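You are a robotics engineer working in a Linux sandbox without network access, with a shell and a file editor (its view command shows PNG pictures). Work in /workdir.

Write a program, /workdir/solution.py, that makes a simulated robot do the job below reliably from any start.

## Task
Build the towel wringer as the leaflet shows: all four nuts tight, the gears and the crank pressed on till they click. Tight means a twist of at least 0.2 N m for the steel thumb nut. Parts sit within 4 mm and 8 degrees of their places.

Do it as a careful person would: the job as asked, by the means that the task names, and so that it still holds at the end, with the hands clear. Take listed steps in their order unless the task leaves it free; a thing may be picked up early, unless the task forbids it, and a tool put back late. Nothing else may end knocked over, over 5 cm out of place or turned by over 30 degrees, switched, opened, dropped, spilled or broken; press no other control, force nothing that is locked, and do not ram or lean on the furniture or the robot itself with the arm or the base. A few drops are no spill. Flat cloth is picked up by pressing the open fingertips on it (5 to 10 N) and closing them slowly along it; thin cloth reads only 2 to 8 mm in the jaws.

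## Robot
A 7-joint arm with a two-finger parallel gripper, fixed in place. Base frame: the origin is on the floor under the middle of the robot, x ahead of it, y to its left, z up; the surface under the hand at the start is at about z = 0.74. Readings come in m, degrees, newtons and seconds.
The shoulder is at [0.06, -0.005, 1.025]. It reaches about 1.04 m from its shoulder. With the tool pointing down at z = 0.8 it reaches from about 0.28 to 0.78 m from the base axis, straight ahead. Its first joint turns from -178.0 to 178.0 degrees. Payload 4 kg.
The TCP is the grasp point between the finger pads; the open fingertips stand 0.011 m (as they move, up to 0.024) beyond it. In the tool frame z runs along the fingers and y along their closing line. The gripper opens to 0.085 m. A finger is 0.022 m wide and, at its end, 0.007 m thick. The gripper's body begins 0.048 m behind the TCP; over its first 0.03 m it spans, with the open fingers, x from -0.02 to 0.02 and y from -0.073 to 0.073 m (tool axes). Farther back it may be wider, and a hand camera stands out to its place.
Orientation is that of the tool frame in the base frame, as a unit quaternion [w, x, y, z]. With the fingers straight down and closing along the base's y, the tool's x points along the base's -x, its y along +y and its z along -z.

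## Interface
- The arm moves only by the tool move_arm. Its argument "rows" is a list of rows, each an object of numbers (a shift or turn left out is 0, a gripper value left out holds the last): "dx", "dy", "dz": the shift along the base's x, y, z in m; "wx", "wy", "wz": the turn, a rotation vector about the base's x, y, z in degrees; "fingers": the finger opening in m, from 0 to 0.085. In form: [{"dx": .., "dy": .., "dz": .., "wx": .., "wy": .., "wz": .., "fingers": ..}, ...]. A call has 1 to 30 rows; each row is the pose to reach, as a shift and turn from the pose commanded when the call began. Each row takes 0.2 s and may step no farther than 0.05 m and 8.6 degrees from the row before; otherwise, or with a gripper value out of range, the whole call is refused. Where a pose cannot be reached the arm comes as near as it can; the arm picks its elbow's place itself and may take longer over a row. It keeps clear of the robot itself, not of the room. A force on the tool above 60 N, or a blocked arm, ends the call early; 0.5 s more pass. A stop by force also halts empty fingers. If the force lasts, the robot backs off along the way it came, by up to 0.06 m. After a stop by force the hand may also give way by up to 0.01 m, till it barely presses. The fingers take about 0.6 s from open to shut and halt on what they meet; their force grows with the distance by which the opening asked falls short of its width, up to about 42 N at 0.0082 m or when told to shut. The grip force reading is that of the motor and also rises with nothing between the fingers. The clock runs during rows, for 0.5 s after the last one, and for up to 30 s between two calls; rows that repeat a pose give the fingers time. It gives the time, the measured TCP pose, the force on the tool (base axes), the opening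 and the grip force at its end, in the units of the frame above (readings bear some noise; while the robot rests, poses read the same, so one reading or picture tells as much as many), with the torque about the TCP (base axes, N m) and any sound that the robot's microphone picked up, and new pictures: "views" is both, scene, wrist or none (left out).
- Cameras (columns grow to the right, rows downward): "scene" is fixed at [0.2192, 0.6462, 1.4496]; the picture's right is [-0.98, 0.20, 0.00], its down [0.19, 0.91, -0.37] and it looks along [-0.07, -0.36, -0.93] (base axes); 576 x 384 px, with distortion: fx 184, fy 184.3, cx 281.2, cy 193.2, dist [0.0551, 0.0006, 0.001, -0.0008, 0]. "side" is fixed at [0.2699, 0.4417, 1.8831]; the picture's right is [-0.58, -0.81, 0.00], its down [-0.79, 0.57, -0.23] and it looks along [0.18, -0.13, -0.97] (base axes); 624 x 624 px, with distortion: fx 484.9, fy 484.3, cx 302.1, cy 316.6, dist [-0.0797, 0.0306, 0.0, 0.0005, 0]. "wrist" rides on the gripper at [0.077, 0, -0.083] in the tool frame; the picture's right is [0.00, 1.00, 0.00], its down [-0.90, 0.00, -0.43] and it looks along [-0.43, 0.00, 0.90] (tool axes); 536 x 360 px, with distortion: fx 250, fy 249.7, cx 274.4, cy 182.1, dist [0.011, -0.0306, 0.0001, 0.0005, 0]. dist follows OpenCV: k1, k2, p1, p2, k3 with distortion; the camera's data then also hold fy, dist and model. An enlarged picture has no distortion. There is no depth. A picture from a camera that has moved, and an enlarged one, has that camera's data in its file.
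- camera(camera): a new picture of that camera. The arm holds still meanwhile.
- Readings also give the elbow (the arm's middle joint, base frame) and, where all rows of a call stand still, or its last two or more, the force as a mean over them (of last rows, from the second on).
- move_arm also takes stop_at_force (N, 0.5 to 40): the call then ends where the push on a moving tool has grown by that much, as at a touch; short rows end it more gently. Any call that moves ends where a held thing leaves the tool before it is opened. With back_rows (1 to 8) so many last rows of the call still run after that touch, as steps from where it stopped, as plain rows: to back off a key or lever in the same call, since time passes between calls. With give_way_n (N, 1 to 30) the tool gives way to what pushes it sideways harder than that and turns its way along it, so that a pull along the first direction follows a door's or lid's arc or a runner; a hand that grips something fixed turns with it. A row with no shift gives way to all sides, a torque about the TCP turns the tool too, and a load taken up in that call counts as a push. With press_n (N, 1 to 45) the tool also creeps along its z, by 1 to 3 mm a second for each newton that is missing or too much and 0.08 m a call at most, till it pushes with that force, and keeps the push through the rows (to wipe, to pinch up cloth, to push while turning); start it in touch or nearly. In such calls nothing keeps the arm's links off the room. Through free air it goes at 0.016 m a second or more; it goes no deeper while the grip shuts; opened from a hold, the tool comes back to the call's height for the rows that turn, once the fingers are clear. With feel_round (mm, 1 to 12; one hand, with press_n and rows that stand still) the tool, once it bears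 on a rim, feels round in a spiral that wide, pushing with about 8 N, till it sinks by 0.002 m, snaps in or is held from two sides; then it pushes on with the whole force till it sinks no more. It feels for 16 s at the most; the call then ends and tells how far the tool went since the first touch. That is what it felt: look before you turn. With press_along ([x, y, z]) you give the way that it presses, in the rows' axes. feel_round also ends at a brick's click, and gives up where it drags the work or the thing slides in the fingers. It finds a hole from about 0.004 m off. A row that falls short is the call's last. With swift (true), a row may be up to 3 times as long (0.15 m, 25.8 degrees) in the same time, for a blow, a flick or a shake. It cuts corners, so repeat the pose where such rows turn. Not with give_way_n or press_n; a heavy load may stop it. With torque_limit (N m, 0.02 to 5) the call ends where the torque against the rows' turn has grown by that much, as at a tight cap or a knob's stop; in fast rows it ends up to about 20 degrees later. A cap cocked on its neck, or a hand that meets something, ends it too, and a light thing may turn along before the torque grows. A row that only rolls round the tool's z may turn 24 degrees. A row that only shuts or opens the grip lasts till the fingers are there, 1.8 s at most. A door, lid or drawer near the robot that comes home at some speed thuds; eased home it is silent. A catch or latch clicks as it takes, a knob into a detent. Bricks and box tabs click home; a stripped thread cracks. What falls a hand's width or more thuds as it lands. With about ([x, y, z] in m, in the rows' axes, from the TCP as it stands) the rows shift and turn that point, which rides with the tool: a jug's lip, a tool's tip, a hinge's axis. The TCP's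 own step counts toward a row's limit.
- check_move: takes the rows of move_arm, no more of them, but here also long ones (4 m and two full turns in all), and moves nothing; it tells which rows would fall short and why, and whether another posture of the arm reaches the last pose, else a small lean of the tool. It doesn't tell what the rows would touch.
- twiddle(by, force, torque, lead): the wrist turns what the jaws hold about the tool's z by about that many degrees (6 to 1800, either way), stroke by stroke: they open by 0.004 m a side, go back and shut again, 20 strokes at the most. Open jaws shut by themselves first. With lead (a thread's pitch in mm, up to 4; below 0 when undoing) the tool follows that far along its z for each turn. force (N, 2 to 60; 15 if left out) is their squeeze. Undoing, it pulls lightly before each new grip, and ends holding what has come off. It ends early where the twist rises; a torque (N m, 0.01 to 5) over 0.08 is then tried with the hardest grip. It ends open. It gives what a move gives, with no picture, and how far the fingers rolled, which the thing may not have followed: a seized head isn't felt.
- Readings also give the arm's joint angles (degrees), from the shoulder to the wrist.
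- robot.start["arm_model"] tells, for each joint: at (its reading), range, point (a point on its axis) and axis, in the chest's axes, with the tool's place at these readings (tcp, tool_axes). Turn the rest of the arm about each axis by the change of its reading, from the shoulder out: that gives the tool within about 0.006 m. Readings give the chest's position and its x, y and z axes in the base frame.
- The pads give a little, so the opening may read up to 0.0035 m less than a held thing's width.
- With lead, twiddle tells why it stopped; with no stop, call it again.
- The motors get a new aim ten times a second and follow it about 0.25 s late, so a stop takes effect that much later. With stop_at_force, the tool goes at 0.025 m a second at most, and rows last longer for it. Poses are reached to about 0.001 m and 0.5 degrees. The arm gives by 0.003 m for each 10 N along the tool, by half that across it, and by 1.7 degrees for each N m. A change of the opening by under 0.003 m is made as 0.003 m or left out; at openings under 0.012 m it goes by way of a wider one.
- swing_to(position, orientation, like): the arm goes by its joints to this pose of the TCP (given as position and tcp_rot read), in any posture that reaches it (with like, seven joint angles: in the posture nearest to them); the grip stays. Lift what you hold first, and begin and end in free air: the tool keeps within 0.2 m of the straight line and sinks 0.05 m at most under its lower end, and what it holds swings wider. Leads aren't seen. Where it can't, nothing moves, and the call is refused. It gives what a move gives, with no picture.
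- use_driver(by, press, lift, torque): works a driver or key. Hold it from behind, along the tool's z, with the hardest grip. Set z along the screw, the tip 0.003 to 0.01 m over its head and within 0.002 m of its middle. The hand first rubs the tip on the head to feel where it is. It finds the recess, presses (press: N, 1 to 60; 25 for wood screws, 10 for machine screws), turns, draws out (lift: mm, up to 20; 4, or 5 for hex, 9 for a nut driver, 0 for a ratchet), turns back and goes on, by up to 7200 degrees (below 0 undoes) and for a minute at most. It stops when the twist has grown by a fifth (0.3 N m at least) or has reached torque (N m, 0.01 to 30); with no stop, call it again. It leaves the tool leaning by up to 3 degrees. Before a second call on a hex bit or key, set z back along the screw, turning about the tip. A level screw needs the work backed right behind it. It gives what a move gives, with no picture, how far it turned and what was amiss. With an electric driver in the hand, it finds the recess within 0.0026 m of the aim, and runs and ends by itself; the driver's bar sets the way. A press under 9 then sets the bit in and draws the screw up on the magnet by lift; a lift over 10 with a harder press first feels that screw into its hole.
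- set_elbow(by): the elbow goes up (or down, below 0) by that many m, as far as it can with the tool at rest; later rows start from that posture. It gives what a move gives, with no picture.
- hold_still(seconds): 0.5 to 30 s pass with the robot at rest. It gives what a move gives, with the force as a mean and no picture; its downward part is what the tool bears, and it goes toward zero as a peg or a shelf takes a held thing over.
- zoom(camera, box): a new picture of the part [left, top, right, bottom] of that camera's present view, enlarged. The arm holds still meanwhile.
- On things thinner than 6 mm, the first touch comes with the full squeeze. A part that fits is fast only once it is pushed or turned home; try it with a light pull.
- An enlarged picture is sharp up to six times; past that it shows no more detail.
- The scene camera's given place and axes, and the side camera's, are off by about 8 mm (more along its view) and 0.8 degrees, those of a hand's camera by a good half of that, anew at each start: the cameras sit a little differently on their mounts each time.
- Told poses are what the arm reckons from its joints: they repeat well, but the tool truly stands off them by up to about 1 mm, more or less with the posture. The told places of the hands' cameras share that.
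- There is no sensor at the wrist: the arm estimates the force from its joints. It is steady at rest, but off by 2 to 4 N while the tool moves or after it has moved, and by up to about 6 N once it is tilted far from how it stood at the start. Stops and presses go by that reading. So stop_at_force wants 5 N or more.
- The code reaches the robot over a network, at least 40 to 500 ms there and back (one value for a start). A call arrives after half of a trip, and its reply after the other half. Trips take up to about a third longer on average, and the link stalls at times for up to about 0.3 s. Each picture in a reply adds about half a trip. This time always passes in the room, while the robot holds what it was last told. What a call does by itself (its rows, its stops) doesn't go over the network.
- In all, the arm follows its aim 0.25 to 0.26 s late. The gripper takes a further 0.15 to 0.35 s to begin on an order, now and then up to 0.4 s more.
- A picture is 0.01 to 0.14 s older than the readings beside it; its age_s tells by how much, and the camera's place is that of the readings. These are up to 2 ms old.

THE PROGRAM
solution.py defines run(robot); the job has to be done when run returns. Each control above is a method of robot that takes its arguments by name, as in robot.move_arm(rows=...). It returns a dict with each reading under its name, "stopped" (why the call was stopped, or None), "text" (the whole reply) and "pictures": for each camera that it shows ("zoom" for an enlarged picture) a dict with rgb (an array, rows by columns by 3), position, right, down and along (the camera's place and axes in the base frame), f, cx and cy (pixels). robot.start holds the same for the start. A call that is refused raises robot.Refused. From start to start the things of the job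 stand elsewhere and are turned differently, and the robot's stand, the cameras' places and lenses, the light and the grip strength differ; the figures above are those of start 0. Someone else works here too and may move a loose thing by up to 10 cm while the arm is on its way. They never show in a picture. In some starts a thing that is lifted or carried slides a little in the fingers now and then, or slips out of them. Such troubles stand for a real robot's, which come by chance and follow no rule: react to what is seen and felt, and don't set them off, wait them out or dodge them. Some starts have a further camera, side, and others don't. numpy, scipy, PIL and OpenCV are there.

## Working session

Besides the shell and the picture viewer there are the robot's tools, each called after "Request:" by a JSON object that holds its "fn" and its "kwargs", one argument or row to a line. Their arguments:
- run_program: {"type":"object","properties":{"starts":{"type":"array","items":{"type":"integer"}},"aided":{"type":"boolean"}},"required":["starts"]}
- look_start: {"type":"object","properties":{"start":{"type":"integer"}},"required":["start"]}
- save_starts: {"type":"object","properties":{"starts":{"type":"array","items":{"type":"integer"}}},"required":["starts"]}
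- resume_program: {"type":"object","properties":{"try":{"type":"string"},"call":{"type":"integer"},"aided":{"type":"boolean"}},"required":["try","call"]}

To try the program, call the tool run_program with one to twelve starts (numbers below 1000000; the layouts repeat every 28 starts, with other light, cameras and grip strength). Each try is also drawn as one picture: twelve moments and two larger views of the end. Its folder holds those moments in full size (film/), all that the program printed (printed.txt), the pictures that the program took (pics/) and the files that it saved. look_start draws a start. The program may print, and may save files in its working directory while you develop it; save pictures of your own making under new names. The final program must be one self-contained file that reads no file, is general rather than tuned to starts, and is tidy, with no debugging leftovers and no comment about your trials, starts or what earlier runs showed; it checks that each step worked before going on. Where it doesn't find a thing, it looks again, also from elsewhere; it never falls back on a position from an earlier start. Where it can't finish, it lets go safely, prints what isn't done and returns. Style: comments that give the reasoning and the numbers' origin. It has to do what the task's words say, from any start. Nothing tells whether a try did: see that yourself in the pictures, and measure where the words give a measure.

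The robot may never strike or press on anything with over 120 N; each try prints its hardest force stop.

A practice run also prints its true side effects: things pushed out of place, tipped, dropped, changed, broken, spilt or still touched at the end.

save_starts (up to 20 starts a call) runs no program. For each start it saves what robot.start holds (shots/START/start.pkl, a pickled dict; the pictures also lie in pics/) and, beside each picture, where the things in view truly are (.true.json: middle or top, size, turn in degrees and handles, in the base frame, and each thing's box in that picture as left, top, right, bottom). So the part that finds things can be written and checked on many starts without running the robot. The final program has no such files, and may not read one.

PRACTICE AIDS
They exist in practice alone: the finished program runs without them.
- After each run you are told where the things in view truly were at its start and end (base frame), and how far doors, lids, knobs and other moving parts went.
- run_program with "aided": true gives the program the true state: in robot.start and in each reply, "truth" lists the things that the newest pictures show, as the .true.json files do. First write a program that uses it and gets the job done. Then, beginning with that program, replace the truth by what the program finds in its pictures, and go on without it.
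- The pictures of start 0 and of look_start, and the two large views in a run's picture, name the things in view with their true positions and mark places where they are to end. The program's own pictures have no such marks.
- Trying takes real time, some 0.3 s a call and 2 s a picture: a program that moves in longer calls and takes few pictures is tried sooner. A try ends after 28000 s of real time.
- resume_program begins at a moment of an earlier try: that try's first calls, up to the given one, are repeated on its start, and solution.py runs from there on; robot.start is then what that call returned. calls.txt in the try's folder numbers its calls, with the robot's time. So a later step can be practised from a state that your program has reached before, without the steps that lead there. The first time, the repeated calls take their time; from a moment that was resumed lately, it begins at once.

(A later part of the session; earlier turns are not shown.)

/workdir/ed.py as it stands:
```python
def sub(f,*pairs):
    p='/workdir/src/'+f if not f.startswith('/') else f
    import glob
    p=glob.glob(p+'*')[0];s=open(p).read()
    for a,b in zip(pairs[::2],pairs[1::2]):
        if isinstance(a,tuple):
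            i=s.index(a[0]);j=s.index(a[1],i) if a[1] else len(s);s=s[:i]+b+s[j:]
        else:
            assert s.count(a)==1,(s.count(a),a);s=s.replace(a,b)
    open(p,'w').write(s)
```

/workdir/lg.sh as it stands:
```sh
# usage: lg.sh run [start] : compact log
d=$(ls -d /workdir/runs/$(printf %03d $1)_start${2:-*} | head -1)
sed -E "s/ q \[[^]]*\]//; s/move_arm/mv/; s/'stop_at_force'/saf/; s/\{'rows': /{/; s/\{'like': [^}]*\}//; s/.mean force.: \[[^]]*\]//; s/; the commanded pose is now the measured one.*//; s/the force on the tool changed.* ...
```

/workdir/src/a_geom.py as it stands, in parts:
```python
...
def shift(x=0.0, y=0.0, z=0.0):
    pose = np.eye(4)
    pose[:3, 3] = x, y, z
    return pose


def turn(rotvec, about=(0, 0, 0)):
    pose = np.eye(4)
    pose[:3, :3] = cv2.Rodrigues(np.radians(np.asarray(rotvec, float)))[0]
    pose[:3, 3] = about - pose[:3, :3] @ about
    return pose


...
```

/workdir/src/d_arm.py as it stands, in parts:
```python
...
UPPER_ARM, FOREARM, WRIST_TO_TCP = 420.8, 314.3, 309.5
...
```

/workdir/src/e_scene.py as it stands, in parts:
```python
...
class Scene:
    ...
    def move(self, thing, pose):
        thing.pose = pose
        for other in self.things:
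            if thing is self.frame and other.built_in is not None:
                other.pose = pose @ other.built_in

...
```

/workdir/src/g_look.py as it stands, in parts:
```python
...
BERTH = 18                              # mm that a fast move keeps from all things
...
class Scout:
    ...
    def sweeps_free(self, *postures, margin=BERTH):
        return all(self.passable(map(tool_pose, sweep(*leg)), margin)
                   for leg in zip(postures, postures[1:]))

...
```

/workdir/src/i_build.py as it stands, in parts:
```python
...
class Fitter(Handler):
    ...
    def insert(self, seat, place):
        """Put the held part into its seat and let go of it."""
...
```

```bash
cd /workdir && cat > t.py <<'E'
from ed import sub
sub('d_','''    for angle, axis, link in zip(joints, (Z, Y, -Z, Y, -Z, Y, -Z),
                                 (0, UPPER_ARM, 0, FOREARM, 0, WRIST_TO_TCP, 0)):
        pose = pose @ turn(angle * axis) @ shift(z=link)
''','''    links = (0 * Z, UPPER_ARM * Z - OFFSET * Y, OFFSET * Y, FOREARM * Z, 0 * Z, WRIST_TO_TCP * Z, 0 * Z)
    for angle, axis, link in zip(joints, (Z, Y, -Z, Y, -Z, Y, -Z), links):
        pose = pose @ turn(angle * axis) @ shift(*link)
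''','''UPPER_ARM, FOREARM, WRIST_TO_TCP = 420.8, 314.3, 309.5''','''UPPER_ARM, OFFSET, FOREARM, WRIST_TO_TCP = 420.8, 11.8, 314.3, 309.5''')
sub('g_',('''        if not self.sweeps_free(arm.joints, onward[0], margin=BERTH - 6):''','''        for joints in onward:'''),'''        # Where the elbow has wandered it is set right first, for which the hand may have to rise.
        for _ in range(4):
            if any(self.sweeps_free(arm.joints, end, margin=BERTH - 6) for end in (onward[0], up)):
                break
            arm.move(shift(z=30) @ arm.aim, 15)
        if not self.sweeps_free(arm.joints, onward[0], margin=BERTH - 6):
            onward.insert(0, up)
''')
E
python t.py; W=170 sh lg.sh 32 54 | sed -n '152,224p' | grep -v -E "^route|swing_to"; echo;  W=170 sh lg.sh 32 57 | sed -n '674,700p' | grep -v -E "^route|swing_to"
```

```text
 #87 zoom pic 53
close_up drip pan [351.89 93.29 739.81] [ 0.18 -0.12 0. ] [ 0. -0. 0.12] 0.36 0.98
 #88 mv {1} t 210.9 [351.3 84.6 768.3] F [-0.1, -0.8, 0.6] w 55.1 36.5 {}
gripped drip pan 55.1 [-0.03 -1.03 0.29]
 #89 mv {5, saf: 20} t 212.5 [351.5 84.8 776.3] F [1.1, -0.6, 1.6] w 55.1 36.2 
feel [0. 0. 8.] left -0.1
 #90 mv {3, saf: 15} t 214.5 [351.3 84.5 805.7] F [-0.2, 0.5, 0.8] w 55.1 36.4 
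 #91 camera pic 54
 #92 zoom pic 55
hold [-0.1 -0.1 0. ] [ 0.2 0.4 -0.1] 0.37 [ 0.3 -0.7 2.3] [ 0.3 1.2 -0. ] 0.44 
 #93 mv {3} t 218.0 [351.9 85. 839.9] F [0.1, 0.5, 0.3] w 55.1 36.6 
 #95 mv {30} t 224.9 [317. 88.8 828.2] F [0.9, -0.9, -1.4] w 55.1 36.7 
 #96 mv {30} t 231.6 [311.8 103.2 826.8] F [-0.7, 0.3, -1.7] w 55.1 37.5 
 #97 mv {30} t 238.2 [334.4 108.6 834.7] F [-0.2, 1.1, -2.1] w 55.1 36.0 
 #98 mv {17} t 242.1 [352.9 101.6 839.7] F [0.6, 0.1, -0.8] w 55.1 37.3 
 #99 mv {12, saf: 15} t 247.9 [482.9 101.1 816.9] F [0.4, 1.1, -1.6] w 43.9 0.0 stopped in row 10: the held thing left the tool
 #100 mv {4} t 249.3 [468.8 101. 819.4] F [1.4, -1.2, -1.4] w 0.0 29.9 
TROUBLE a move through free air ended early (stopped in row 10: the held thing left the tool
 #101 mv {1} t 250.1 [468.8 101. 819.2] F [1.6, -1.2, -1.6] w 0.0 29.4 {}
 #102 mv {1} t 251.7 [468.8 101.1 819.2] F [1.5, -1.2, -1.5] w 62.9 0.0 {}
 #103 mv {4} t 253.2 [418.5 100.9 839.2] F [1.6, 0.6, 0.9] w 62.9 0.0 
 #106 mv {1} t 265.9 [ 480.6 193.7 1085.6] F [0.6, -1.8, -1.3] w 85.3 0.1 {}
 #107 camera pic 56
 #108 mv {7} t 268.0 [ 522.2 37.3 1085.6] F [0.2, -0.6, -0.7] w 85.3 0.1 
 #109 camera pic 57
candidate drip pan 0.41 [133.42 240.38 750.31]
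 #110 mv {7} t 289.9 [ 480.3 193.9 1085.7] F [0.3, 0.1, 0.5] w 85.3 0.0 
 #111 zoom pic 58
close_up drip pan [132.7 239.62 760.81] [-0.73 -0.75 0. ] [ 0. -0. 0.15] 0.23 0.94
candidate drip pan 0.33 [192.62 205.9 766.81]
 #112 zoom pic 59
close_up drip pan [195.13 217.62 766.81] [ 2.45 1.23 -0. ] [-0. 0. 0.08] 0.29 0.94
candidate drip pan 0.33 [254.84 143.94 750.31]
 #113 zoom pic 60
close_up drip pan [254.58 143.49 760.81] [-0.26 -0.45 0. ] [-0. 0. 1.19] 0.10 0.95
candidate drip pan 0.33 [254.8 144.03 750.31]
 #114 zoom pic 61
close_up drip pan [255.64 144.85 760.81] [ 0.84 0.82 -0. ] [ 0. 0. -0.09] 0.12 0.93
candidate drip pan 0.32 [585.68 113.52 766.81]
 #115 mv {7} t 293.0 [ 522.5 36.6 1085.8] F [-0.7, 1.2, 0.9] w 85.3 0.2 
 #116 zoom pic 62
close_up drip pan [574.75 114.12 766.81] [-0.44 0.23 -0. ] [-0. 0. 1.07] 0.27 0.74
candidate drip pan 0.32 [584.7 88.93 766.81]
 #117 zoom pic 63
close_up drip pan [573.76 89.64 766.81] [-0.45 0.34 0. ] [ 0. -0. 0.99] 0.26 0.73
candidate drip pan 0.31 [255.96 394.22 750.31]
 #118 mv {7} t 295.5 [ 479.7 193.9 1085.5] F [2.2, -1.7, 0.1] w 85.3 0.1 
 #119 zoom pic 64
close_up drip pan [256.13 392.95 760.81] [ 0.17 -1.27 -0. ] [-0. 0. -0.] 0.13 0.99
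candidate drip pan 0.31 [255.92 394.79 750.31]
 #120 zoom pic 65
close_up drip pan [256.05 393.32 760.81] [ 0.13 -1.47 -0. ] [-0. 0. -0.02] 0.13 0.98
candidate drip pan 0.30 [583.97 67.7 766.81]
 #121 zoom pic 66
close_up drip pan [574.88 66.48 766.81] [ 1.41 -1.59 -0. ] [-0. -0. -0.15] 0.29 0.99
candidate drip pan 0.27 [587.88 89.4 766.81]
 #122 mv {7} t 298.1 [ 522.3 36.7 1085.7] F [0.0, -0.4, 0.4] w 85.3 0.0 
 #123 zoom pic 67
close_up drip pan [575.07 89.72 766.81] [-2.31 0.5 0. ] [ 0. 0. -3.24] 0.39 0.95
candidate drip pan 0.27 [255.9 411.68 750.31]
 #124 mv {7} t 300.4 [ 479.9 193.9 1085.8] F [2.4, 0.8, 0.7] w 85.3 0.0 
 #125 zoom pic 68
close_up drip pan [256.3 411.74 760.81] [0.4 0.07 0. ] [0. 0. 0.02] 0.12 0.99
candidate drip pan 0.27 [255.89 412.53 750.31]
 #126 zoom pic 69
close_up drip pan [256.32 411.77 760.81] [ 0.43 -0.76 -0. ] [0. 0. 0.06] 0.12 0.98
TROUBLE the hand can't get a fitting grip on it
TROUBLE the hand can't get a fitting grip on it

 #402 mv {10, saf: 15} t 859.4 [504.4 117.6 828.9] F [0.5, -0.1, 1.2] w 30.8 0.0 
 #403 zoom pic 145
close_up spring [505.62 118.28 740.09] [1.21 0.52 0. ] [-0. -0. 0.] 0.53 0.24
 #404 mv {3, saf: 15} t 861.1 [504.6 117.5 808.8] F [1.7, -1.3, 1.0] w 30.8 0.0 
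 #405 mv {10, saf: 7} t 863.7 [506.1 117.7 774.1] F [0.7, 0.0, -0.1] w 30.8 0.0 
feel [ -0. 0. -35.] left -0.1
 #406 zoom pic 146
close_up spring [505.62 118.28 740.09] [0. 0. 0.] [-0. 0. -0.] 0.00 0.30
 #407 mv {5, saf: 15} t 866.8 [506.3 118.1 829.4] F [1.0, 0.2, -1.4] w 30.8 0.0 
 #408 mv {20, saf: 15} t 878.5 [ 481.9 213.7 1083.6] F [0.5, -0.1, -1.0] w 30.8 0.1 
 #409 mv {1} t 880.0 [ 482. 213.6 1083.5] F [0.4, 0.0, -0.8] w 85.1 0.1 {}
 #410 camera pic 147
 #411 mv {7} t 882.1 [ 529.3 56.2 1083.4] F [0.9, 0.1, 0.5] w 85.1 0.0 
 #412 camera pic 148
candidate spring 0.48 [504.7 117.7 753.09]
 #413 zoom pic 149
close_up spring [504.85 117.72 740.09] [ 0.15 0.02 -0. ] [ 0. 0. -0.] 0.71 0.75
TROUBLE it was no longer where it had been seen
take spring 1.0 [504.85 117.72 753.09] [ 0. 0. 34.25] [ 0. 0. -1.] 14.0 0
 #414 mv {1} t 885.7 [ 529.3 56.2 1083.5] F [0.8, 0.3, 0.4] w 31.5 0.0 {}
 #415 mv {19, saf: 15} t 897.0 [504.8 118. 829.1] F [0.7, 0.3, 1.8] w 31.5 0.0 
 #416 zoom pic 150
close_up spring [507.91 115.67 740.09] [ 3.07 -2.05 -0. ] [ 0. 0. -0.] 0.30 0.30
 #417 mv {2, saf: 15} t 898.1 [504.8 117.9 829.5] F [0.7, 0.4, 1.8] w 31.5 0.1 
 #418 mv {20, saf: 15} t 909.8 [ 481.2 213. 1084.1] F [-0.6, 0.3, 0.1] w 31.5 0.0 
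 #419 mv {1} t 911.5 [ 481.3 213. 1083.9] F [-0.6, 0.3, 0.2] w 84.9 0.1 {}
 #420 camera pic 151
```

```bash
cd /workdir && grep -h -B1 "left the tool" runs/03*/log.txt | grep -v "^--" | sed -E "s/ q \[[^]]*\]//; s/ +/ /g" | cut -c1-290 | grep -v "w 7[0-9]\.[0-9]"
```

```text
 #169 move_arm {'rows': 30} t 429.6 [201. 382.2 903.8] F [0.2, -1.1, 0.6] w 61.6 0.1 stopped in row 18: the held thing left the tool; the commanded pose is now the measured one {'stopped in row 18': 'the held thing left the tool; the commanded pose is now the measured one'}
 #119 move_arm {'rows': 30} t 318.0 [ 522.2 -150.9 905.2] F [-1.2, 0.6, -0.1] w 46.8 3.4 stopped in row 9: the held thing left the tool; the commanded pose is now the measured one {'stopped in row 9': 'the held thing left the tool; the commanded pose is now the measured one'}
 #133 move_arm {'rows': 30} t 360.9 [ 499.3 -139.8 904.3] F [-0.7, 0.3, 0.0] w 61.6 0.1 stopped in row 11: the held thing left the tool; the commanded pose is now the measured one {'stopped in row 11': 'the held thing left the tool; the commanded pose is now the measured one'}
 #147 move_arm {'rows': 22} t 403.4 [ 482.7 -126.2 904.5] F [-0.4, 0.0, 0.1] w 36.8 2.6 stopped in row 9: the held thing left the tool; the commanded pose is now the measured one {'stopped in row 9': 'the held thing left the tool; the commanded pose is now the measured one'}
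 #554 move_arm {'rows': 11} t 1262.8 [ 326. -325.7 990. ] F [0.5, -0.4, -0.3] w 26.1 37.6 
 #555 swing_to {'like': [19.38, 32.47, 0.0, 70.35, -0.05, 77.12, 25.62]} t 1265.6 [553.7 -40. 999.4] F [1.0, 6.1, 0.2] w 0.0 28.3 the held thing left the tool; the commanded pose is now the measured one {'heard': 'thud'}
TROUBLE a move through free air ended early (the held thing left the tool; the commanded pose is now the measured one)
 #98 move_arm {'rows': 17} t 242.1 [352.9 101.6 839.7] F [0.6, 0.1, -0.8] w 55.1 37.3 
 #99 move_arm {'rows': 12, 'stop_at_force': 15} t 247.9 [482.9 101.1 816.9] F [0.4, 1.1, -1.6] w 43.9 0.0 stopped in row 10: the held thing left the tool; the commanded pose is now the measured one {'stopped in row 10': 'the held thing left the tool; the commanded pose is now the measured 
 #100 move_arm {'rows': 4} t 249.3 [468.8 101. 819.4] F [1.4, -1.2, -1.4] w 0.0 29.9 
TROUBLE a move through free air ended early (stopped in row 10: the held thing left the tool; the commanded pose is now the measured one)
route 1 249.9999999999999
 #387 move_arm {'rows': 10} t 950.2 [807.8 32.8 911.6] F [1.0, 1.3, -0.5] w 0.0 26.8 stopped in row 6: the held thing left the tool; the commanded pose is now the measured one {'heard': 'thud', 'stopped in row 6': 'the held thing left the tool; the commanded pose is now the measured one'}
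TROUBLE a move through free air ended early (stopped in row 6: the held thing left the tool; the commanded pose is now the measured one)
hold [-0. 0.6 0. ] [ 0. -0. -0.] 0.68 [-0.2 -0.1 -0. ] [ -0. -29.6 -0. ] 0.41 
 #458 move_arm {'rows': 21, 'stop_at_force': 15} t 1097.4 [664.3 79.9 874.5] F [1.1, 1.3, -0.4] w 0.0 24.8 stopped in row 8: the held thing left the tool; the commanded pose is now the measured one {'heard': 'thud', 'stopped in row 8': 'the held thing left the tool; the commanded pose is n
 #459 move_arm {'rows': 4} t 1099.1 [672.6 72.4 864.9] F [0.4, 0.1, 0.1] w 0.0 25.2 
TROUBLE a move through free air ended early (stopped in row 8: the held thing left the tool; the commanded pose is now the measured one)
route 1 280.0
 #88 move_arm {'rows': 12} t 200.3 [443.6 121.2 908.2] F [1.3, -2.4, -2.3] w 0.0 0.0 stopped in row 6: the held thing left the tool; the commanded pose is now the measured one {'heard': 'thud', 'stopped in row 6': 'the held thing left the tool; the commanded pose is now the measured one'}
TROUBLE a move through free air ended early (stopped in row 6: the held thing left the tool; the commanded pose is now the measured one)
route 1 280.0
 #343 move_arm {'rows': 12} t 746.7 [ 544. -208. 1020.5] F [0.9, 0.6, -1.8] w 0.0 24.6 stopped in row 12: the held thing left the tool; the commanded pose is now the measured one {'heard': 'thud', 'stopped in row 12': 'the held thing left the tool; the commanded pose is now the measured on
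TROUBLE a move through free air ended early (stopped in row 12: the held thing left the tool; the commanded pose is now the measured one)
 #380 move_arm {'rows': 10} t 787.6 [ 238.1 -497.4 989.9] F [0.9, 0.3, -0.3] w 17.8 29.5 
 #381 swing_to {'like': [-34.71, 24.9, 0.0, 85.08, -0.03, 69.5, -1.29]} t 789.1 [ 329.9 -435.4 990. ] F [5.7, 2.9, 1.2] w 0.0 24.4 the held thing left the tool; the commanded pose is now the measured one {'heard': 'thud'}
TROUBLE a move through free air ended early (the held thing left the tool; the commanded pose is now the measured one)
```

```bash
cd /workdir && ls && wc -l src/*.py && cat mk.sh body.py devhead.py
```

```text
ba.py
base0.py
body.py
cal.py
cands.py
d1.txt
d2.txt
dev.py
devhead.py
dry
dry.py
dry.sh
dry_all.txt
ed.py
ev.sh
fitframe.py
fitparts.py
holds.py
insp.py
lay.py
lg.sh
log.txt
ls_truth.py
m.jpg
m1.jpg
m56_1.npy
m56_2.npy
mk.sh
mont.py
pics
pk.py
rbody.py
res.py
runs
scores.py
shots
solution.py
src
start0
t.py
top.py
top0.jpg
top1.jpg
topv.py
   184 src/a_geom.py
   268 src/b_view.py
   244 src/c_parts.py
   191 src/d_arm.py
   108 src/e_scene.py
   294 src/f_grasp.py
   273 src/g_look.py
   159 src/h_work.py
   421 src/i_build.py
  2142 total
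cd /workdir; cat src/*.py devhead.py body.py > solution.py
def job(w,first_seat=-1,last=19):
    try:
        if first_seat<0: w.persist(w.look_round);checkpoint(w,'survey')
        for i in range(max(first_seat,0),last):
            if i==1: w.persist(w.set_frame_handy);checkpoint(w,'handy')
            w.persist(w.build_in,SEATS[i]);checkpoint(w,'s%d'%i)
        w.stand_clear();w.picture();log('ALL DONE')
    except Exception: log(traceback.format_exc())
def run(robot): job(Fitter(Rec(robot)))


# ---- development only ----
import pickle, time, traceback
np.set_printoptions(precision=2,suppress=True,linewidth=220)
LOG=open('log.txt','w')
def log(*a): print(*a,file=LOG,flush=True)
SKIP=('stopped','text','time_s','position','tcp_rot','wrist_force','torque','width','grasp_force','elbow','chest position','chest axes','truth','pictures',"joints allow a turn about the tool's z of",'arm_model','joint angles')
class Rec:
    def __init__(s,r): s.r=r;s.start=r.start;s.Refused=r.Refused;s.n=0;s.meta=[];s.last=r.start;s.t0=time.time()
    def __getattr__(s,name):
        def f(**kw):
            s.n+=1;k={a:(len(b) if a=='rows' else np.round(b,2).tolist() if isinstance(b,(list,float)) else b) for a,b in kw.items() if a not in('position','orientation','camera','box')}
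            try: r=getattr(s.r,name)(**kw)
            except s.Refused as e: log('  #%d'%s.n,name,k,'REFUSED',e);raise
            if name in('camera','zoom'):
                c={a:b for a,b in list(r['pictures'].values())[0].items() if a!='rgb'}
                c.update(p=np.array(s.last['position']),R=Rotation.from_quat(np.roll(s.last['tcp_rot'],-1)).as_matrix(),width=s.last['width'],truth=r.get('truth'),call=s.n,name=name)
                s.meta.append(c);pickle.dump(s.meta,open('meta.pkl','wb'));log('  #%d'%s.n,name,'pic',len(s.meta)-1)
            else:
                s.last=r
                log('  #%d'%s.n,name,k,'t',r['time_s'],np.array(r['position'])*1e3,'F',r['wrist_force'],'w %.1f'%(r['width']*1e3),r['grasp_force'],'q',np.round(r['joint angles']).astype(int).tolist(),r['stopped'] or '',{a:b for a,b in r.items() if a not in SKIP} or '')
            return r
        return f
import base64, io, zlib
NAMED={k.name:k for k in KINDS};NAMED.update({'fx'+k.name:s for k,s in FIXTURES.items()});NAMED.update({'seat%d'%i:s for i,s in enumerate(SEATS)})
def dump_state(w):
    class P(pickle.Pickler):
        def persistent_id(s,o):
            if o is w.robot:return 'robot'
            if isinstance(o,type) and globals().get(o.__name__) is o and o.__module__==Thing.__module__:return 'cls'+o.__name__
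            for n,k in NAMED.items():
                if k is o:return n
    w.lens.rgb=None
    b=io.BytesIO();P(b).dump(w);return base64.b64encode(zlib.compress(b.getvalue())).decode()
def load_state(s,robot):
    class U(pickle.Unpickler):
        def persistent_load(s,n):return robot if n=='robot' else globals().get(n[3:],Fitter) if n.startswith('cls') else NAMED[n]
    return U(io.BytesIO(zlib.decompress(base64.b64decode(s)))).load()
def checkpoint(w,tag):
    open('state_%s.txt'%tag,'w').write('%d %s'%(w.robot.n,dump_state(w)));log('== checkpoint',tag,'call',w.robot.n,'real %.0f'%(time.time()-w.robot.t0))
```

```bash
cd /workdir && cat src/a_geom.py src/b_view.py
```

```text
import copy
import itertools
from collections import namedtuple
from functools import cached_property, lru_cache
from operator import itemgetter

import cv2
import numpy as np
from scipy.spatial import ConvexHull
from scipy.spatial.transform import Rotation

# ---------------------------------------------------------------------------------------------
# Geometry. Lengths are in mm, angles in degrees, poses are 4 x 4 matrices.
# ---------------------------------------------------------------------------------------------

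X, Y, Z = np.eye(3)
inv = np.linalg.inv
norm = np.linalg.norm
first = itemgetter(0)


def unit(v):
    return v / np.maximum(norm(v, axis=-1, keepdims=True), 1e-12)


def shift(x=0.0, y=0.0, z=0.0):
    pose = np.eye(4)
    pose[:3, 3] = x, y, z
    return pose


def turn(rotvec, about=(0, 0, 0)):
    pose = np.eye(4)
    pose[:3, :3] = cv2.Rodrigues(np.radians(np.asarray(rotvec, float)))[0]
    pose[:3, 3] = about - pose[:3, :3] @ about
    return pose


def rotvec_of(pose):
    return Rotation.from_matrix(pose[:3, :3]).as_rotvec(degrees=True)


def apply(pose, points):
    return np.asarray(points, float) @ pose[:3, :3].T + pose[:3, 3]


def from_axes(x, y, z, origin):
    u, _, vt = np.linalg.svd(np.column_stack([x, y, z]))
    pose = shift(*origin)
    pose[:3, :3] = u @ vt
    return pose


def heading(v):
    return np.degrees(np.arctan2(v[1], v[0]))


def levelled(pose):
    """The pose that stands level at z = 0 under this one."""
    return shift(*pose[:2, 3]) @ turn(heading(pose[:, 0]) * Z)


def wrap(angle, period=360):
    return (angle + period / 2) % period - period / 2


def angle_between(a, b):
    return np.degrees(np.arccos(np.clip(unit(a) @ unit(b), -1, 1)))


def across(v):
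    """Two unit vectors at right angles to v (or to each row of v) and to each other."""
    a = unit(np.cross(v, np.eye(3)[np.argmin(np.abs(v), axis=-1)]))
    return a, np.cross(unit(v), a)


class Box:
    """A cuboid between the given x, y and z limits."""

    def __init__(self, xs, ys, zs):
        self.low, self.high = np.sort(np.array([xs, ys, zs], float)).T
        self.planes = np.column_stack([np.r_[np.eye(3), -np.eye(3)], np.r_[self.high, -self.low]])
        self.corners = np.array(list(itertools.product(*zip(self.low, self.high))))

    def edges(self, step):
        for a, b in itertools.combinations(self.corners, 2):
            if np.count_nonzero(a != b) == 1:
                yield line(a, b, step)

    def limbs(self, eye, step):
        return []


class Rod:
    """A cylinder or cut cone from point a to point b."""

    def __init__(self, a, b, radius, end_radius=None):
        self.a, self.b = np.array(a, float), np.array(b, float)
        self.ra, self.rb = radius, radius if end_radius is None else end_radius
        self.axis = unit(self.b - self.a)
        self.slope = (self.ra - self.rb) / norm(self.b - self.a)
        # For hiding and touching it counts as the inscribed twelve-sided prism.
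        out = ring((0, 0, 0), self.axis, 1, np.inf)[0]
        sides = unit(out + self.slope * self.axis)
        reach = np.sum(sides * (self.a + out * self.ra * np.cos(np.pi / 12)), axis=1)
        self.planes = np.r_[np.column_stack([sides, reach]),
                            [np.r_[self.axis, self.axis @ self.b]],
                            [np.r_[-self.axis, -self.axis @ self.a]]]
        self.corners = np.r_[self.a + out * self.ra, self.b + out * self.rb]

    def edges(self, step):
        return [ring(self.a, self.axis, self.ra, step), ring(self.b, self.axis, self.rb, step)]

    def limbs(self, eye, step):
        """The two lines along which the sight from eye grazes the mantle."""
        along = (eye - self.a) @ self.axis
        side = eye - self.a - along * self.axis
        cos = (self.ra - self.slope * along) / max(norm(side), 1e-6)
        if abs(cos) > 0.95:
            return []
        outs = [cos * unit(side) + sign * np.sqrt(1 - cos ** 2) * np.cross(self.axis, unit(side))
                for sign in (1, -1)]
        return [line(self.a + out * self.ra, self.b + out * self.rb, step) for out in outs]


def line(a, b, step):
    """Points about step apart on a straight edge, and its direction at each."""
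    count = max(1, round(norm(b - a) / step))
    return a + np.outer((np.arange(count) + 0.5) / count, b - a), np.tile(unit(b - a), (count, 1))


def ring(centre, axis, radius, step):
    """Points about step apart on a circle (twelve at least), and its direction at each."""
    u, v = across(np.asarray(axis, float))
    angles = np.linspace(0, 2 * np.pi, max(12, round(2 * np.pi * radius / step)), endpoint=False)
    out = np.outer(np.cos(angles), u) + np.outer(np.sin(angles), v)
    return centre + radius * out, np.cross(axis, out)


class Shape:
    """A rigid thing: a union of convex solids, and the rims (centre, axis, radius) of its holes."""

    def __init__(self, solids, rims=(), step=2.0):
        self.solids, self.step = solids, step
        self.corners = np.vstack([s.corners for s in solids])
        self.centre = (self.corners.min(0) + self.corners.max(0)) / 2
        self.half = self.corners.max(0) - self.centre
        self.radius = norm(self.corners - self.centre, axis=1).max()
        self.planes = np.vstack([s.planes for s in solids])
        self.first_plane = np.cumsum([0] + [len(s.planes) for s in solids[:-1]])
        points, tangents = map(np.vstack, zip(*[e for s in solids for e in s.edges(step)]))
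        # Where half of a small circle round an edge is solid, it is only a seam in a flat face;
        # where all of it is, the edge is buried.
        u, v = across(tangents)
        solid = sum(self.distance(points + 0.2 * (np.cos(a) * u + np.sin(a) * v)) < 0
                    for a in (np.arange(8) + 0.5) * np.pi / 4)
        real = (solid != 4) & (solid != 8)
        pieces = [(points[real], tangents[real])] + [ring(*rim, step / 2) for rim in rims]
        self.points, self.tangents = map(np.vstack, zip(*pieces))
        self.feelers = np.vstack([self.corners, points[real][::max(1, int(4 / step))]])

    def distance(self, points):
        """A lower bound on each point's distance from the shape; below 0 inside."""
        heights = points @ self.planes[:, :3].T - self.planes[:, 3]
        return np.maximum.reduceat(heights, self.first_plane, axis=1).min(axis=1)

    def hides(self, eye, points, grow=-0.1):
        """Which of the sight lines from eye to the points pass through the (grown) shape."""
        sights = unit(points - eye)
        if norm(np.cross(sights, self.centre - eye), axis=1).min() > self.radius + 2 * grow:
            return np.zeros(len(points), bool)
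        room = self.planes[:, 3] + grow - self.planes[:, :3] @ eye
        rate = (points - eye) @ self.planes[:, :3].T
        cut = room / np.where(np.abs(rate) < 1e-9, 1e-9, rate)
        enter = np.maximum.reduceat(np.where(rate <= -1e-9, cut, 0), self.first_plane, axis=1)
        leave = np.minimum.reduceat(np.where(rate > -1e-9, cut, 1), self.first_plane, axis=1)
        return (np.maximum(enter, 0) < np.minimum(leave, 1)).any(axis=1)

    def outline(self, eye):
        """The edge points and their directions that show from eye, all in the shape's axes."""
        limbs = [limb for s in self.solids for limb in s.limbs(eye, self.step)]
        points, tangents = map(np.vstack, zip((self.points, self.tangents), *limbs))
        shown = ~self.hides(eye, points)
        return points[shown], tangents[shown]


# ---------------------------------------------------------------------------------------------
# Pictures, and fitting shapes to their edges.
# ---------------------------------------------------------------------------------------------

# Each material's log(red / green) and log(blue / green), less those of the grey table, and the
# spread about that. Taken against the table, they hold in light of any colour.
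HUES = {"green": (-0.35, -0.13, 0.09), "blue": (-0.14, 0.30, 0.09), "wood": (0.17, -0.32, 0.09),
        "brass": (0.32, -0.80, 0.25), "red": (0.75, -0.05, 0.17), "brown": (0.45, -0.30, 0.13),
        "grey": (-0.01, 0.04, 0.13)}


def table_colour(pictures):
    """The commonest colour above the fingers: the median of an ever closer choice of pixels."""
    pixels = np.vstack([rgb[:240:4, ::4].reshape(-1, 3) for rgb in pictures]) + 1.0
    for _ in range(3):
        off = np.log(pixels / np.median(pixels, axis=0))
        off = norm(off - 0.8 * off.mean(axis=1, keepdims=True), axis=1)     # shade counts little
        pixels = pixels[off <= np.percentile(off, 70)]
    return np.median(pixels, axis=0)


class View:
    """A picture without distortion, and its camera.

    mount corrects the told place of the camera, in its own axes; white is the table's colour.
    """

    def __init__(self, picture, mount, white):
        self.rgb, self.white = np.ascontiguousarray(picture["rgb"], np.uint8), white
        self.size = np.array(self.rgb.shape[1::-1])
        self.told = from_axes(picture["right"], picture["down"], picture["along"],
                              1000 * np.asarray(picture["position"]))
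        self.pose = self.told @ mount
        self.focal = np.array([picture["f"], picture.get("fy", picture["f"])])
        # The told centre counts from the corner of the first pixel, arrays from its middle.
        self.middle = np.array([picture["cx"], picture["cy"]]) - 0.5
        if np.any(picture.get("dist", 0)):
            lens = np.vstack([np.column_stack([np.diag(self.focal), self.middle]), Z])
            maps = cv2.initUndistortRectifyMap(lens, np.array(picture["dist"], float), None, lens,
                                               self.rgb.shape[1::-1], cv2.CV_32FC1)
            self.rgb = cv2.remap(self.rgb, *maps, cv2.INTER_CUBIC, borderMode=cv2.BORDER_REPLICATE)
        self.hand = []          # (shape, pose) of the fingers and of what they hold
        self.blockers = []      # (shape, pose) of whatever else may hide things
        self.paints = {}

    @property
    def eye(self):
        return self.pose[:3, 3]

    @cached_property
    def halved(self):
        """This view at half the size, in which large things are found sooner."""
        (f, fy), (cx, cy) = self.focal / 2, (self.middle + 0.5) / 2
        picture = dict(zip(("right", "down", "along"), self.pose[:3].T), f=f, fy=fy, cx=cx, cy=cy,
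                       rgb=cv2.resize(self.rgb, None, fx=0.5, fy=0.5, interpolation=cv2.INTER_AREA),
                       position=self.eye / 1000)
        return View(picture, np.eye(4), self.white)

    @cached_property
    def tones(self):
        """Brightness and two colour differences; the root evens out edges in light and shade."""
        mix = np.float32([[1 / 3, 1 / 3, 1 / 3], [0.8, -0.8, 0], [0.4, 0.4, -0.8]])
        return 22 * np.sqrt(cv2.GaussianBlur(self.rgb.astype(np.float32), (0, 0), 0.8) + 10) @ mix.T

    @cached_property
    def grain(self):
        """The edge strength that the camera's noise alone gives."""
        rows = self.tones[::12]
        return 0.75 * np.median(norm(rows[:, 2:] - rows[:, :-2], axis=2))

    @cached_property
    def edge_maps(self):
        """For normals at 0, 22.5, ... degrees: how clear (0-1) an edge lies within a pixel."""
        down, right = np.gradient(self.tones, axis=(0, 1))
        slopes = [norm(np.float32(np.cos(a)) * right + np.float32(np.sin(a)) * down, axis=2)
                  for a in np.arange(8) * np.pi / 8]
        maps = []
        for k, slope in enumerate(slopes):
            crest = (slope / (cv2.dilate(slope, np.ones((3, 3))) + 1e-6)) ** 3
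            strength = np.maximum(slope - 1.5 * slopes[k - 4] - self.grain, 0)
            maps.append(cv2.dilate(crest * strength / (strength + 1.5), np.ones((3, 3))))
        return np.stack(maps)

    def paint(self, name):
        """How much (0-1) each pixel looks like a material."""
        if name not in self.paints:
            rgb = np.log(cv2.GaussianBlur(self.rgb / self.white, (0, 0), 0.7) + 0.02)
            *hue, spread = HUES.get(name, HUES["grey"])
            seen = rgb[..., ::2] - rgb[..., 1:2]
            depth = np.clip(seen @ hue / np.dot(hue, hue), 0.7, 1.6)    # paler in glare
            like = np.exp(-0.5 * (norm(seen - depth[..., None] * hue, axis=2) / spread) ** 3)
            if name == "print":
                like = np.clip(cv2.blur(self.edge_maps.max(0), (31, 31)) * 3 - 0.3, 0, 1)
            elif name not in HUES:
                # Colourless things differ from the table round them in brightness alone.
                span = self.focal[0] * (0.05 if name == "hole" else 0.6)
                small = cv2.resize(self.rgb, None, fx=min(1, 25 / span), fy=min(1, 25 / span),
                                   interpolation=cv2.INTER_AREA)
                around = cv2.resize(cv2.medianBlur(small, int(min(span, 25)) | 1), tuple(self.size))
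                bright = np.mean(rgb - np.log(around / self.white + 0.02), axis=2)
                like = {"white": like * np.clip(bright / 0.15, 0, 1),
                        "black": np.sqrt(like) * np.clip(-bright / 0.25 - 1, 0, 1),
                        "hole": np.clip(-bright / 0.25 - 0.2, 0, 1)}[name]
            self.paints[name] = like.astype(np.float32)
        return self.paints[name]

    def project(self, points):
        local = (np.asarray(points, float) - self.eye) @ self.pose[:3, :3]
        return self.middle + self.focal * local[..., :2] / np.maximum(local[..., 2:], 1.0)

    def on_level(self, pixels, height):
        xy = (np.reshape(pixels, (-1, 2)) - self.middle) / self.focal
        rays = np.column_stack([xy, np.ones(len(xy))]) @ self.pose[:3, :3].T
        return self.eye + rays * ((height - self.eye[2]) / np.minimum(rays[:, 2:], -1e-3))

    def scale(self, point):
        """Pixels per mm at a point."""
        return self.focal[0] / max((point - self.eye) @ self.pose[:3, 2], 50)

    def covers(self, pixels, margin=0):
        return np.all((pixels >= margin) & (pixels <= self.size - 1 - margin), axis=-1)

    def sees(self, points, margin=4):
        """Which points are in the picture and not behind a blocker."""
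        seen = self.covers(self.project(points), margin)
        for shape, pose in self.hand + self.blockers:
            if seen.any():
                back = inv(pose)
                seen[seen] = ~shape.hides(apply(back, self.eye), apply(back, points[seen]), 1.0)
        return seen

    def silhouette(self, bodies):
        """A mask of the pixels that show any of the (shape, pose) bodies."""
        mask = np.zeros(self.rgb.shape[:2], np.uint8)
        for shape, pose in bodies:
            for solid in shape.solids:
                corners = self.project(apply(pose, solid.corners)).clip(-2e4, 2e4)
                cv2.fillConvexPoly(mask, cv2.convexHull(corners.round().astype(np.int32)), 1)
        return cv2.dilate(mask, np.ones((3, 3))) > 0

    def trace(self, shape, pose):
        """The shape's edge points that show here: in the room, as pixels, and their normals."""
        points, tangents = shape.outline(apply(inv(pose), self.eye))
        points, tangents = apply(pose, points), tangents @ pose[:3, :3].T
        end_on = np.abs(np.sum(tangents * unit(points - self.eye), axis=1)) > 0.97
        points, tangents = points[~end_on], tangents[~end_on]
        pixels = self.project(points)
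        return points, pixels, unit(self.project(points + tangents) - pixels)[:, ::-1] * (1, -1)

    def find_edges(self, pixels, normals, reach):
        """The offsets of the three best edges along each normal, and how clear each is (0-1)."""
        steps = np.arange(-reach - 2, reach + 3)[None, :, None]
        profile = 0
        for side in (-1.5, 0, 1.5):
            at = (pixels + side * normals[:, ::-1] * (1, -1))[:, None] + steps * normals[:, None]
            profile = profile + cv2.remap(self.tones, at.astype(np.float32), None,
                                          cv2.INTER_LINEAR, borderMode=cv2.BORDER_REPLICATE)
        strength = norm(profile[:, 2:] - profile[:, :-2], axis=2) / 6
        left, mid, right = strength[:, :-2], strength[:, 1:-1], strength[:, 2:]
        peaks = np.where((mid >= left) & (mid > right), np.maximum(mid - self.grain, 0), 0)
        offsets = np.arange(-reach, reach + 1) + np.clip(
            0.5 * (right - left) / np.maximum(2 * mid - left - right, 1e-6), -0.5, 0.5)
        best = np.argsort(-peaks, axis=1)[:, :3]
        peaks = np.take_along_axis(peaks, best, 1)
        clear = peaks / (peaks + 1.5) * np.sqrt(peaks / np.maximum(peaks[:, :1], 1e-6))
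        return np.take_along_axis(offsets, best, 1), clear


class Match:
    """The edges that a view shows within reach (mm) of a shape's outline."""

    def __init__(self, view, shape, pose, reach):
        points, pixels, normals = view.trace(shape, pose)
        seen = view.sees(points)
        self.view, self.points, self.shown = view, points[seen], seen.mean()
        if seen.any():
            self.slopes = np.column_stack([
                np.sum((view.project(self.points + 0.1 * axis) - pixels[seen]) * normals[seen], 1)
                for axis in (X, Y, Z)]) * 10
            self.reach = max(2.5, reach * view.scale(self.points.mean(0)))
            self.offsets, self.clear = view.find_edges(pixels[seen], normals[seen],
                                                       int(np.ceil(self.reach)))

    def rates(self, basis):
        """How many pixels each point moves for a mm along, or a degree about, the basis' axes."""
        slopes = self.slopes @ basis[:3, :3]
        return np.hstack([slopes, np.radians(np.cross(apply(inv(basis), self.points), slopes))])

    def pull(self, moved, width):
        """Where the edges draw points that have moved so far, and with what weight.

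        Edges beyond about width * reach count as other things'. Neighbouring points share their
        errors, so a whole outline is weighed like 40 points.
        """
        spread = width * self.reach
        near = self.clear * np.exp(-0.5 * ((self.offsets - moved[:, None]) / spread) ** 2) + 1e-9
        total = near.sum(1)
        weight = total / (total + 0.5) / spread ** 2 * 40 / (len(total) + 40)
        return (near * self.offsets).sum(1) / total, weight

    def support(self):
        """For each point, how clear (0-1) an edge lies on it."""
        return np.max(self.clear * np.exp(-0.5 * (self.offsets / (0.35 * self.reach)) ** 2), axis=1)


def matches_of(views, shape, pose, reach):
    found = [Match(view, shape, pose, reach) for view in views]
    return [match for match in found if len(match.points)]


def settle(matches, rates, doubt, so_far):
    """The step of some unknowns that lays the outlines on the edges; doubt is their prior."""
    step = np.zeros(len(doubt))
    for width in (0.7, 0.5, 0.4, 0.3, 0.3, 0.25):
        normal, right = np.diag(1 / np.square(doubt)), -so_far / np.square(doubt)
        for match, rate in zip(matches, rates):
            goal, weight = match.pull(rate @ step, width)
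            normal += rate.T @ (rate * weight[:, None])
            right += rate.T @ (goal * weight)
        step = np.linalg.solve(normal, right)
    return step


def motion(step):
    return shift(*step[:3]) @ turn(step[3:])


def fit(views, shape, pose, doubt, reaches, basis=None):
    """Refine a pose on the views' edges; also gives the share of its outline that they bear out.

    doubt tells by how much it may be off, along and about the axes of basis (by default the
    room's axes at its middle); reaches tells how far edges are sought in each round.
    """
    basis = shift(*apply(pose, shape.centre)) if basis is None else basis
    local, moved = inv(basis) @ pose, np.zeros(6)
    for reach in reaches:
        matches = matches_of(views, shape, pose, reach)
        here = basis @ shift(*moved[:3])
        moved = moved + settle(matches, [m.rates(here) for m in matches], doubt, moved)
        pose = basis @ motion(moved) @ local
    support = [m.support() for m in matches_of(views, shape, pose, 1.2)]
    return pose, sum(s.sum() for s in support) / (sum(len(s) for s in support) + 10)


def calibrate(views, shape, pose, pads, pad_views):
    """The camera's mount, and the pose of a thing that stands level, from views all round it.

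    Those fix the mount's turn well and its shift less well. The shift counts against the fingers,
    so (view, tool pose) pairs that show their pads are given the greater weight.
    """
    # The mount is said to be off by about 5 mm (more along the view) and 0.5 degrees.
    doubt = np.array([6, 6, 12, 0.6, 0.6, 0.6, 20, 20, 0.3, 0.01, 0.01, 5])
    start, moved = pose, np.zeros(12)
    for reach in (16, 12, 8, 6, 4, 3, 2, 1.5, 1, 1, 1):
        matches = matches_of(views, shape, pose, reach)
        rates = [np.hstack([-m.rates(m.view.pose), m.rates(start @ shift(*moved[6:9]))])
                 for m in matches]
        for view, tool in pad_views if reach <= 4 else ():
            for match in 4 * matches_of([view], pads, tool, reach / 2):
                matches.append(match)
                rates.append(np.pad(-match.rates(view.pose), ((0, 0), (0, 6))))
        moved = moved + settle(matches, rates, doubt, moved)
        mount, pose = motion(moved[:6]), start @ motion(moved[6:])
        for view in views + [view for view, _ in pad_views]:
            view.pose = view.told @ mount
    return mount, pose
```

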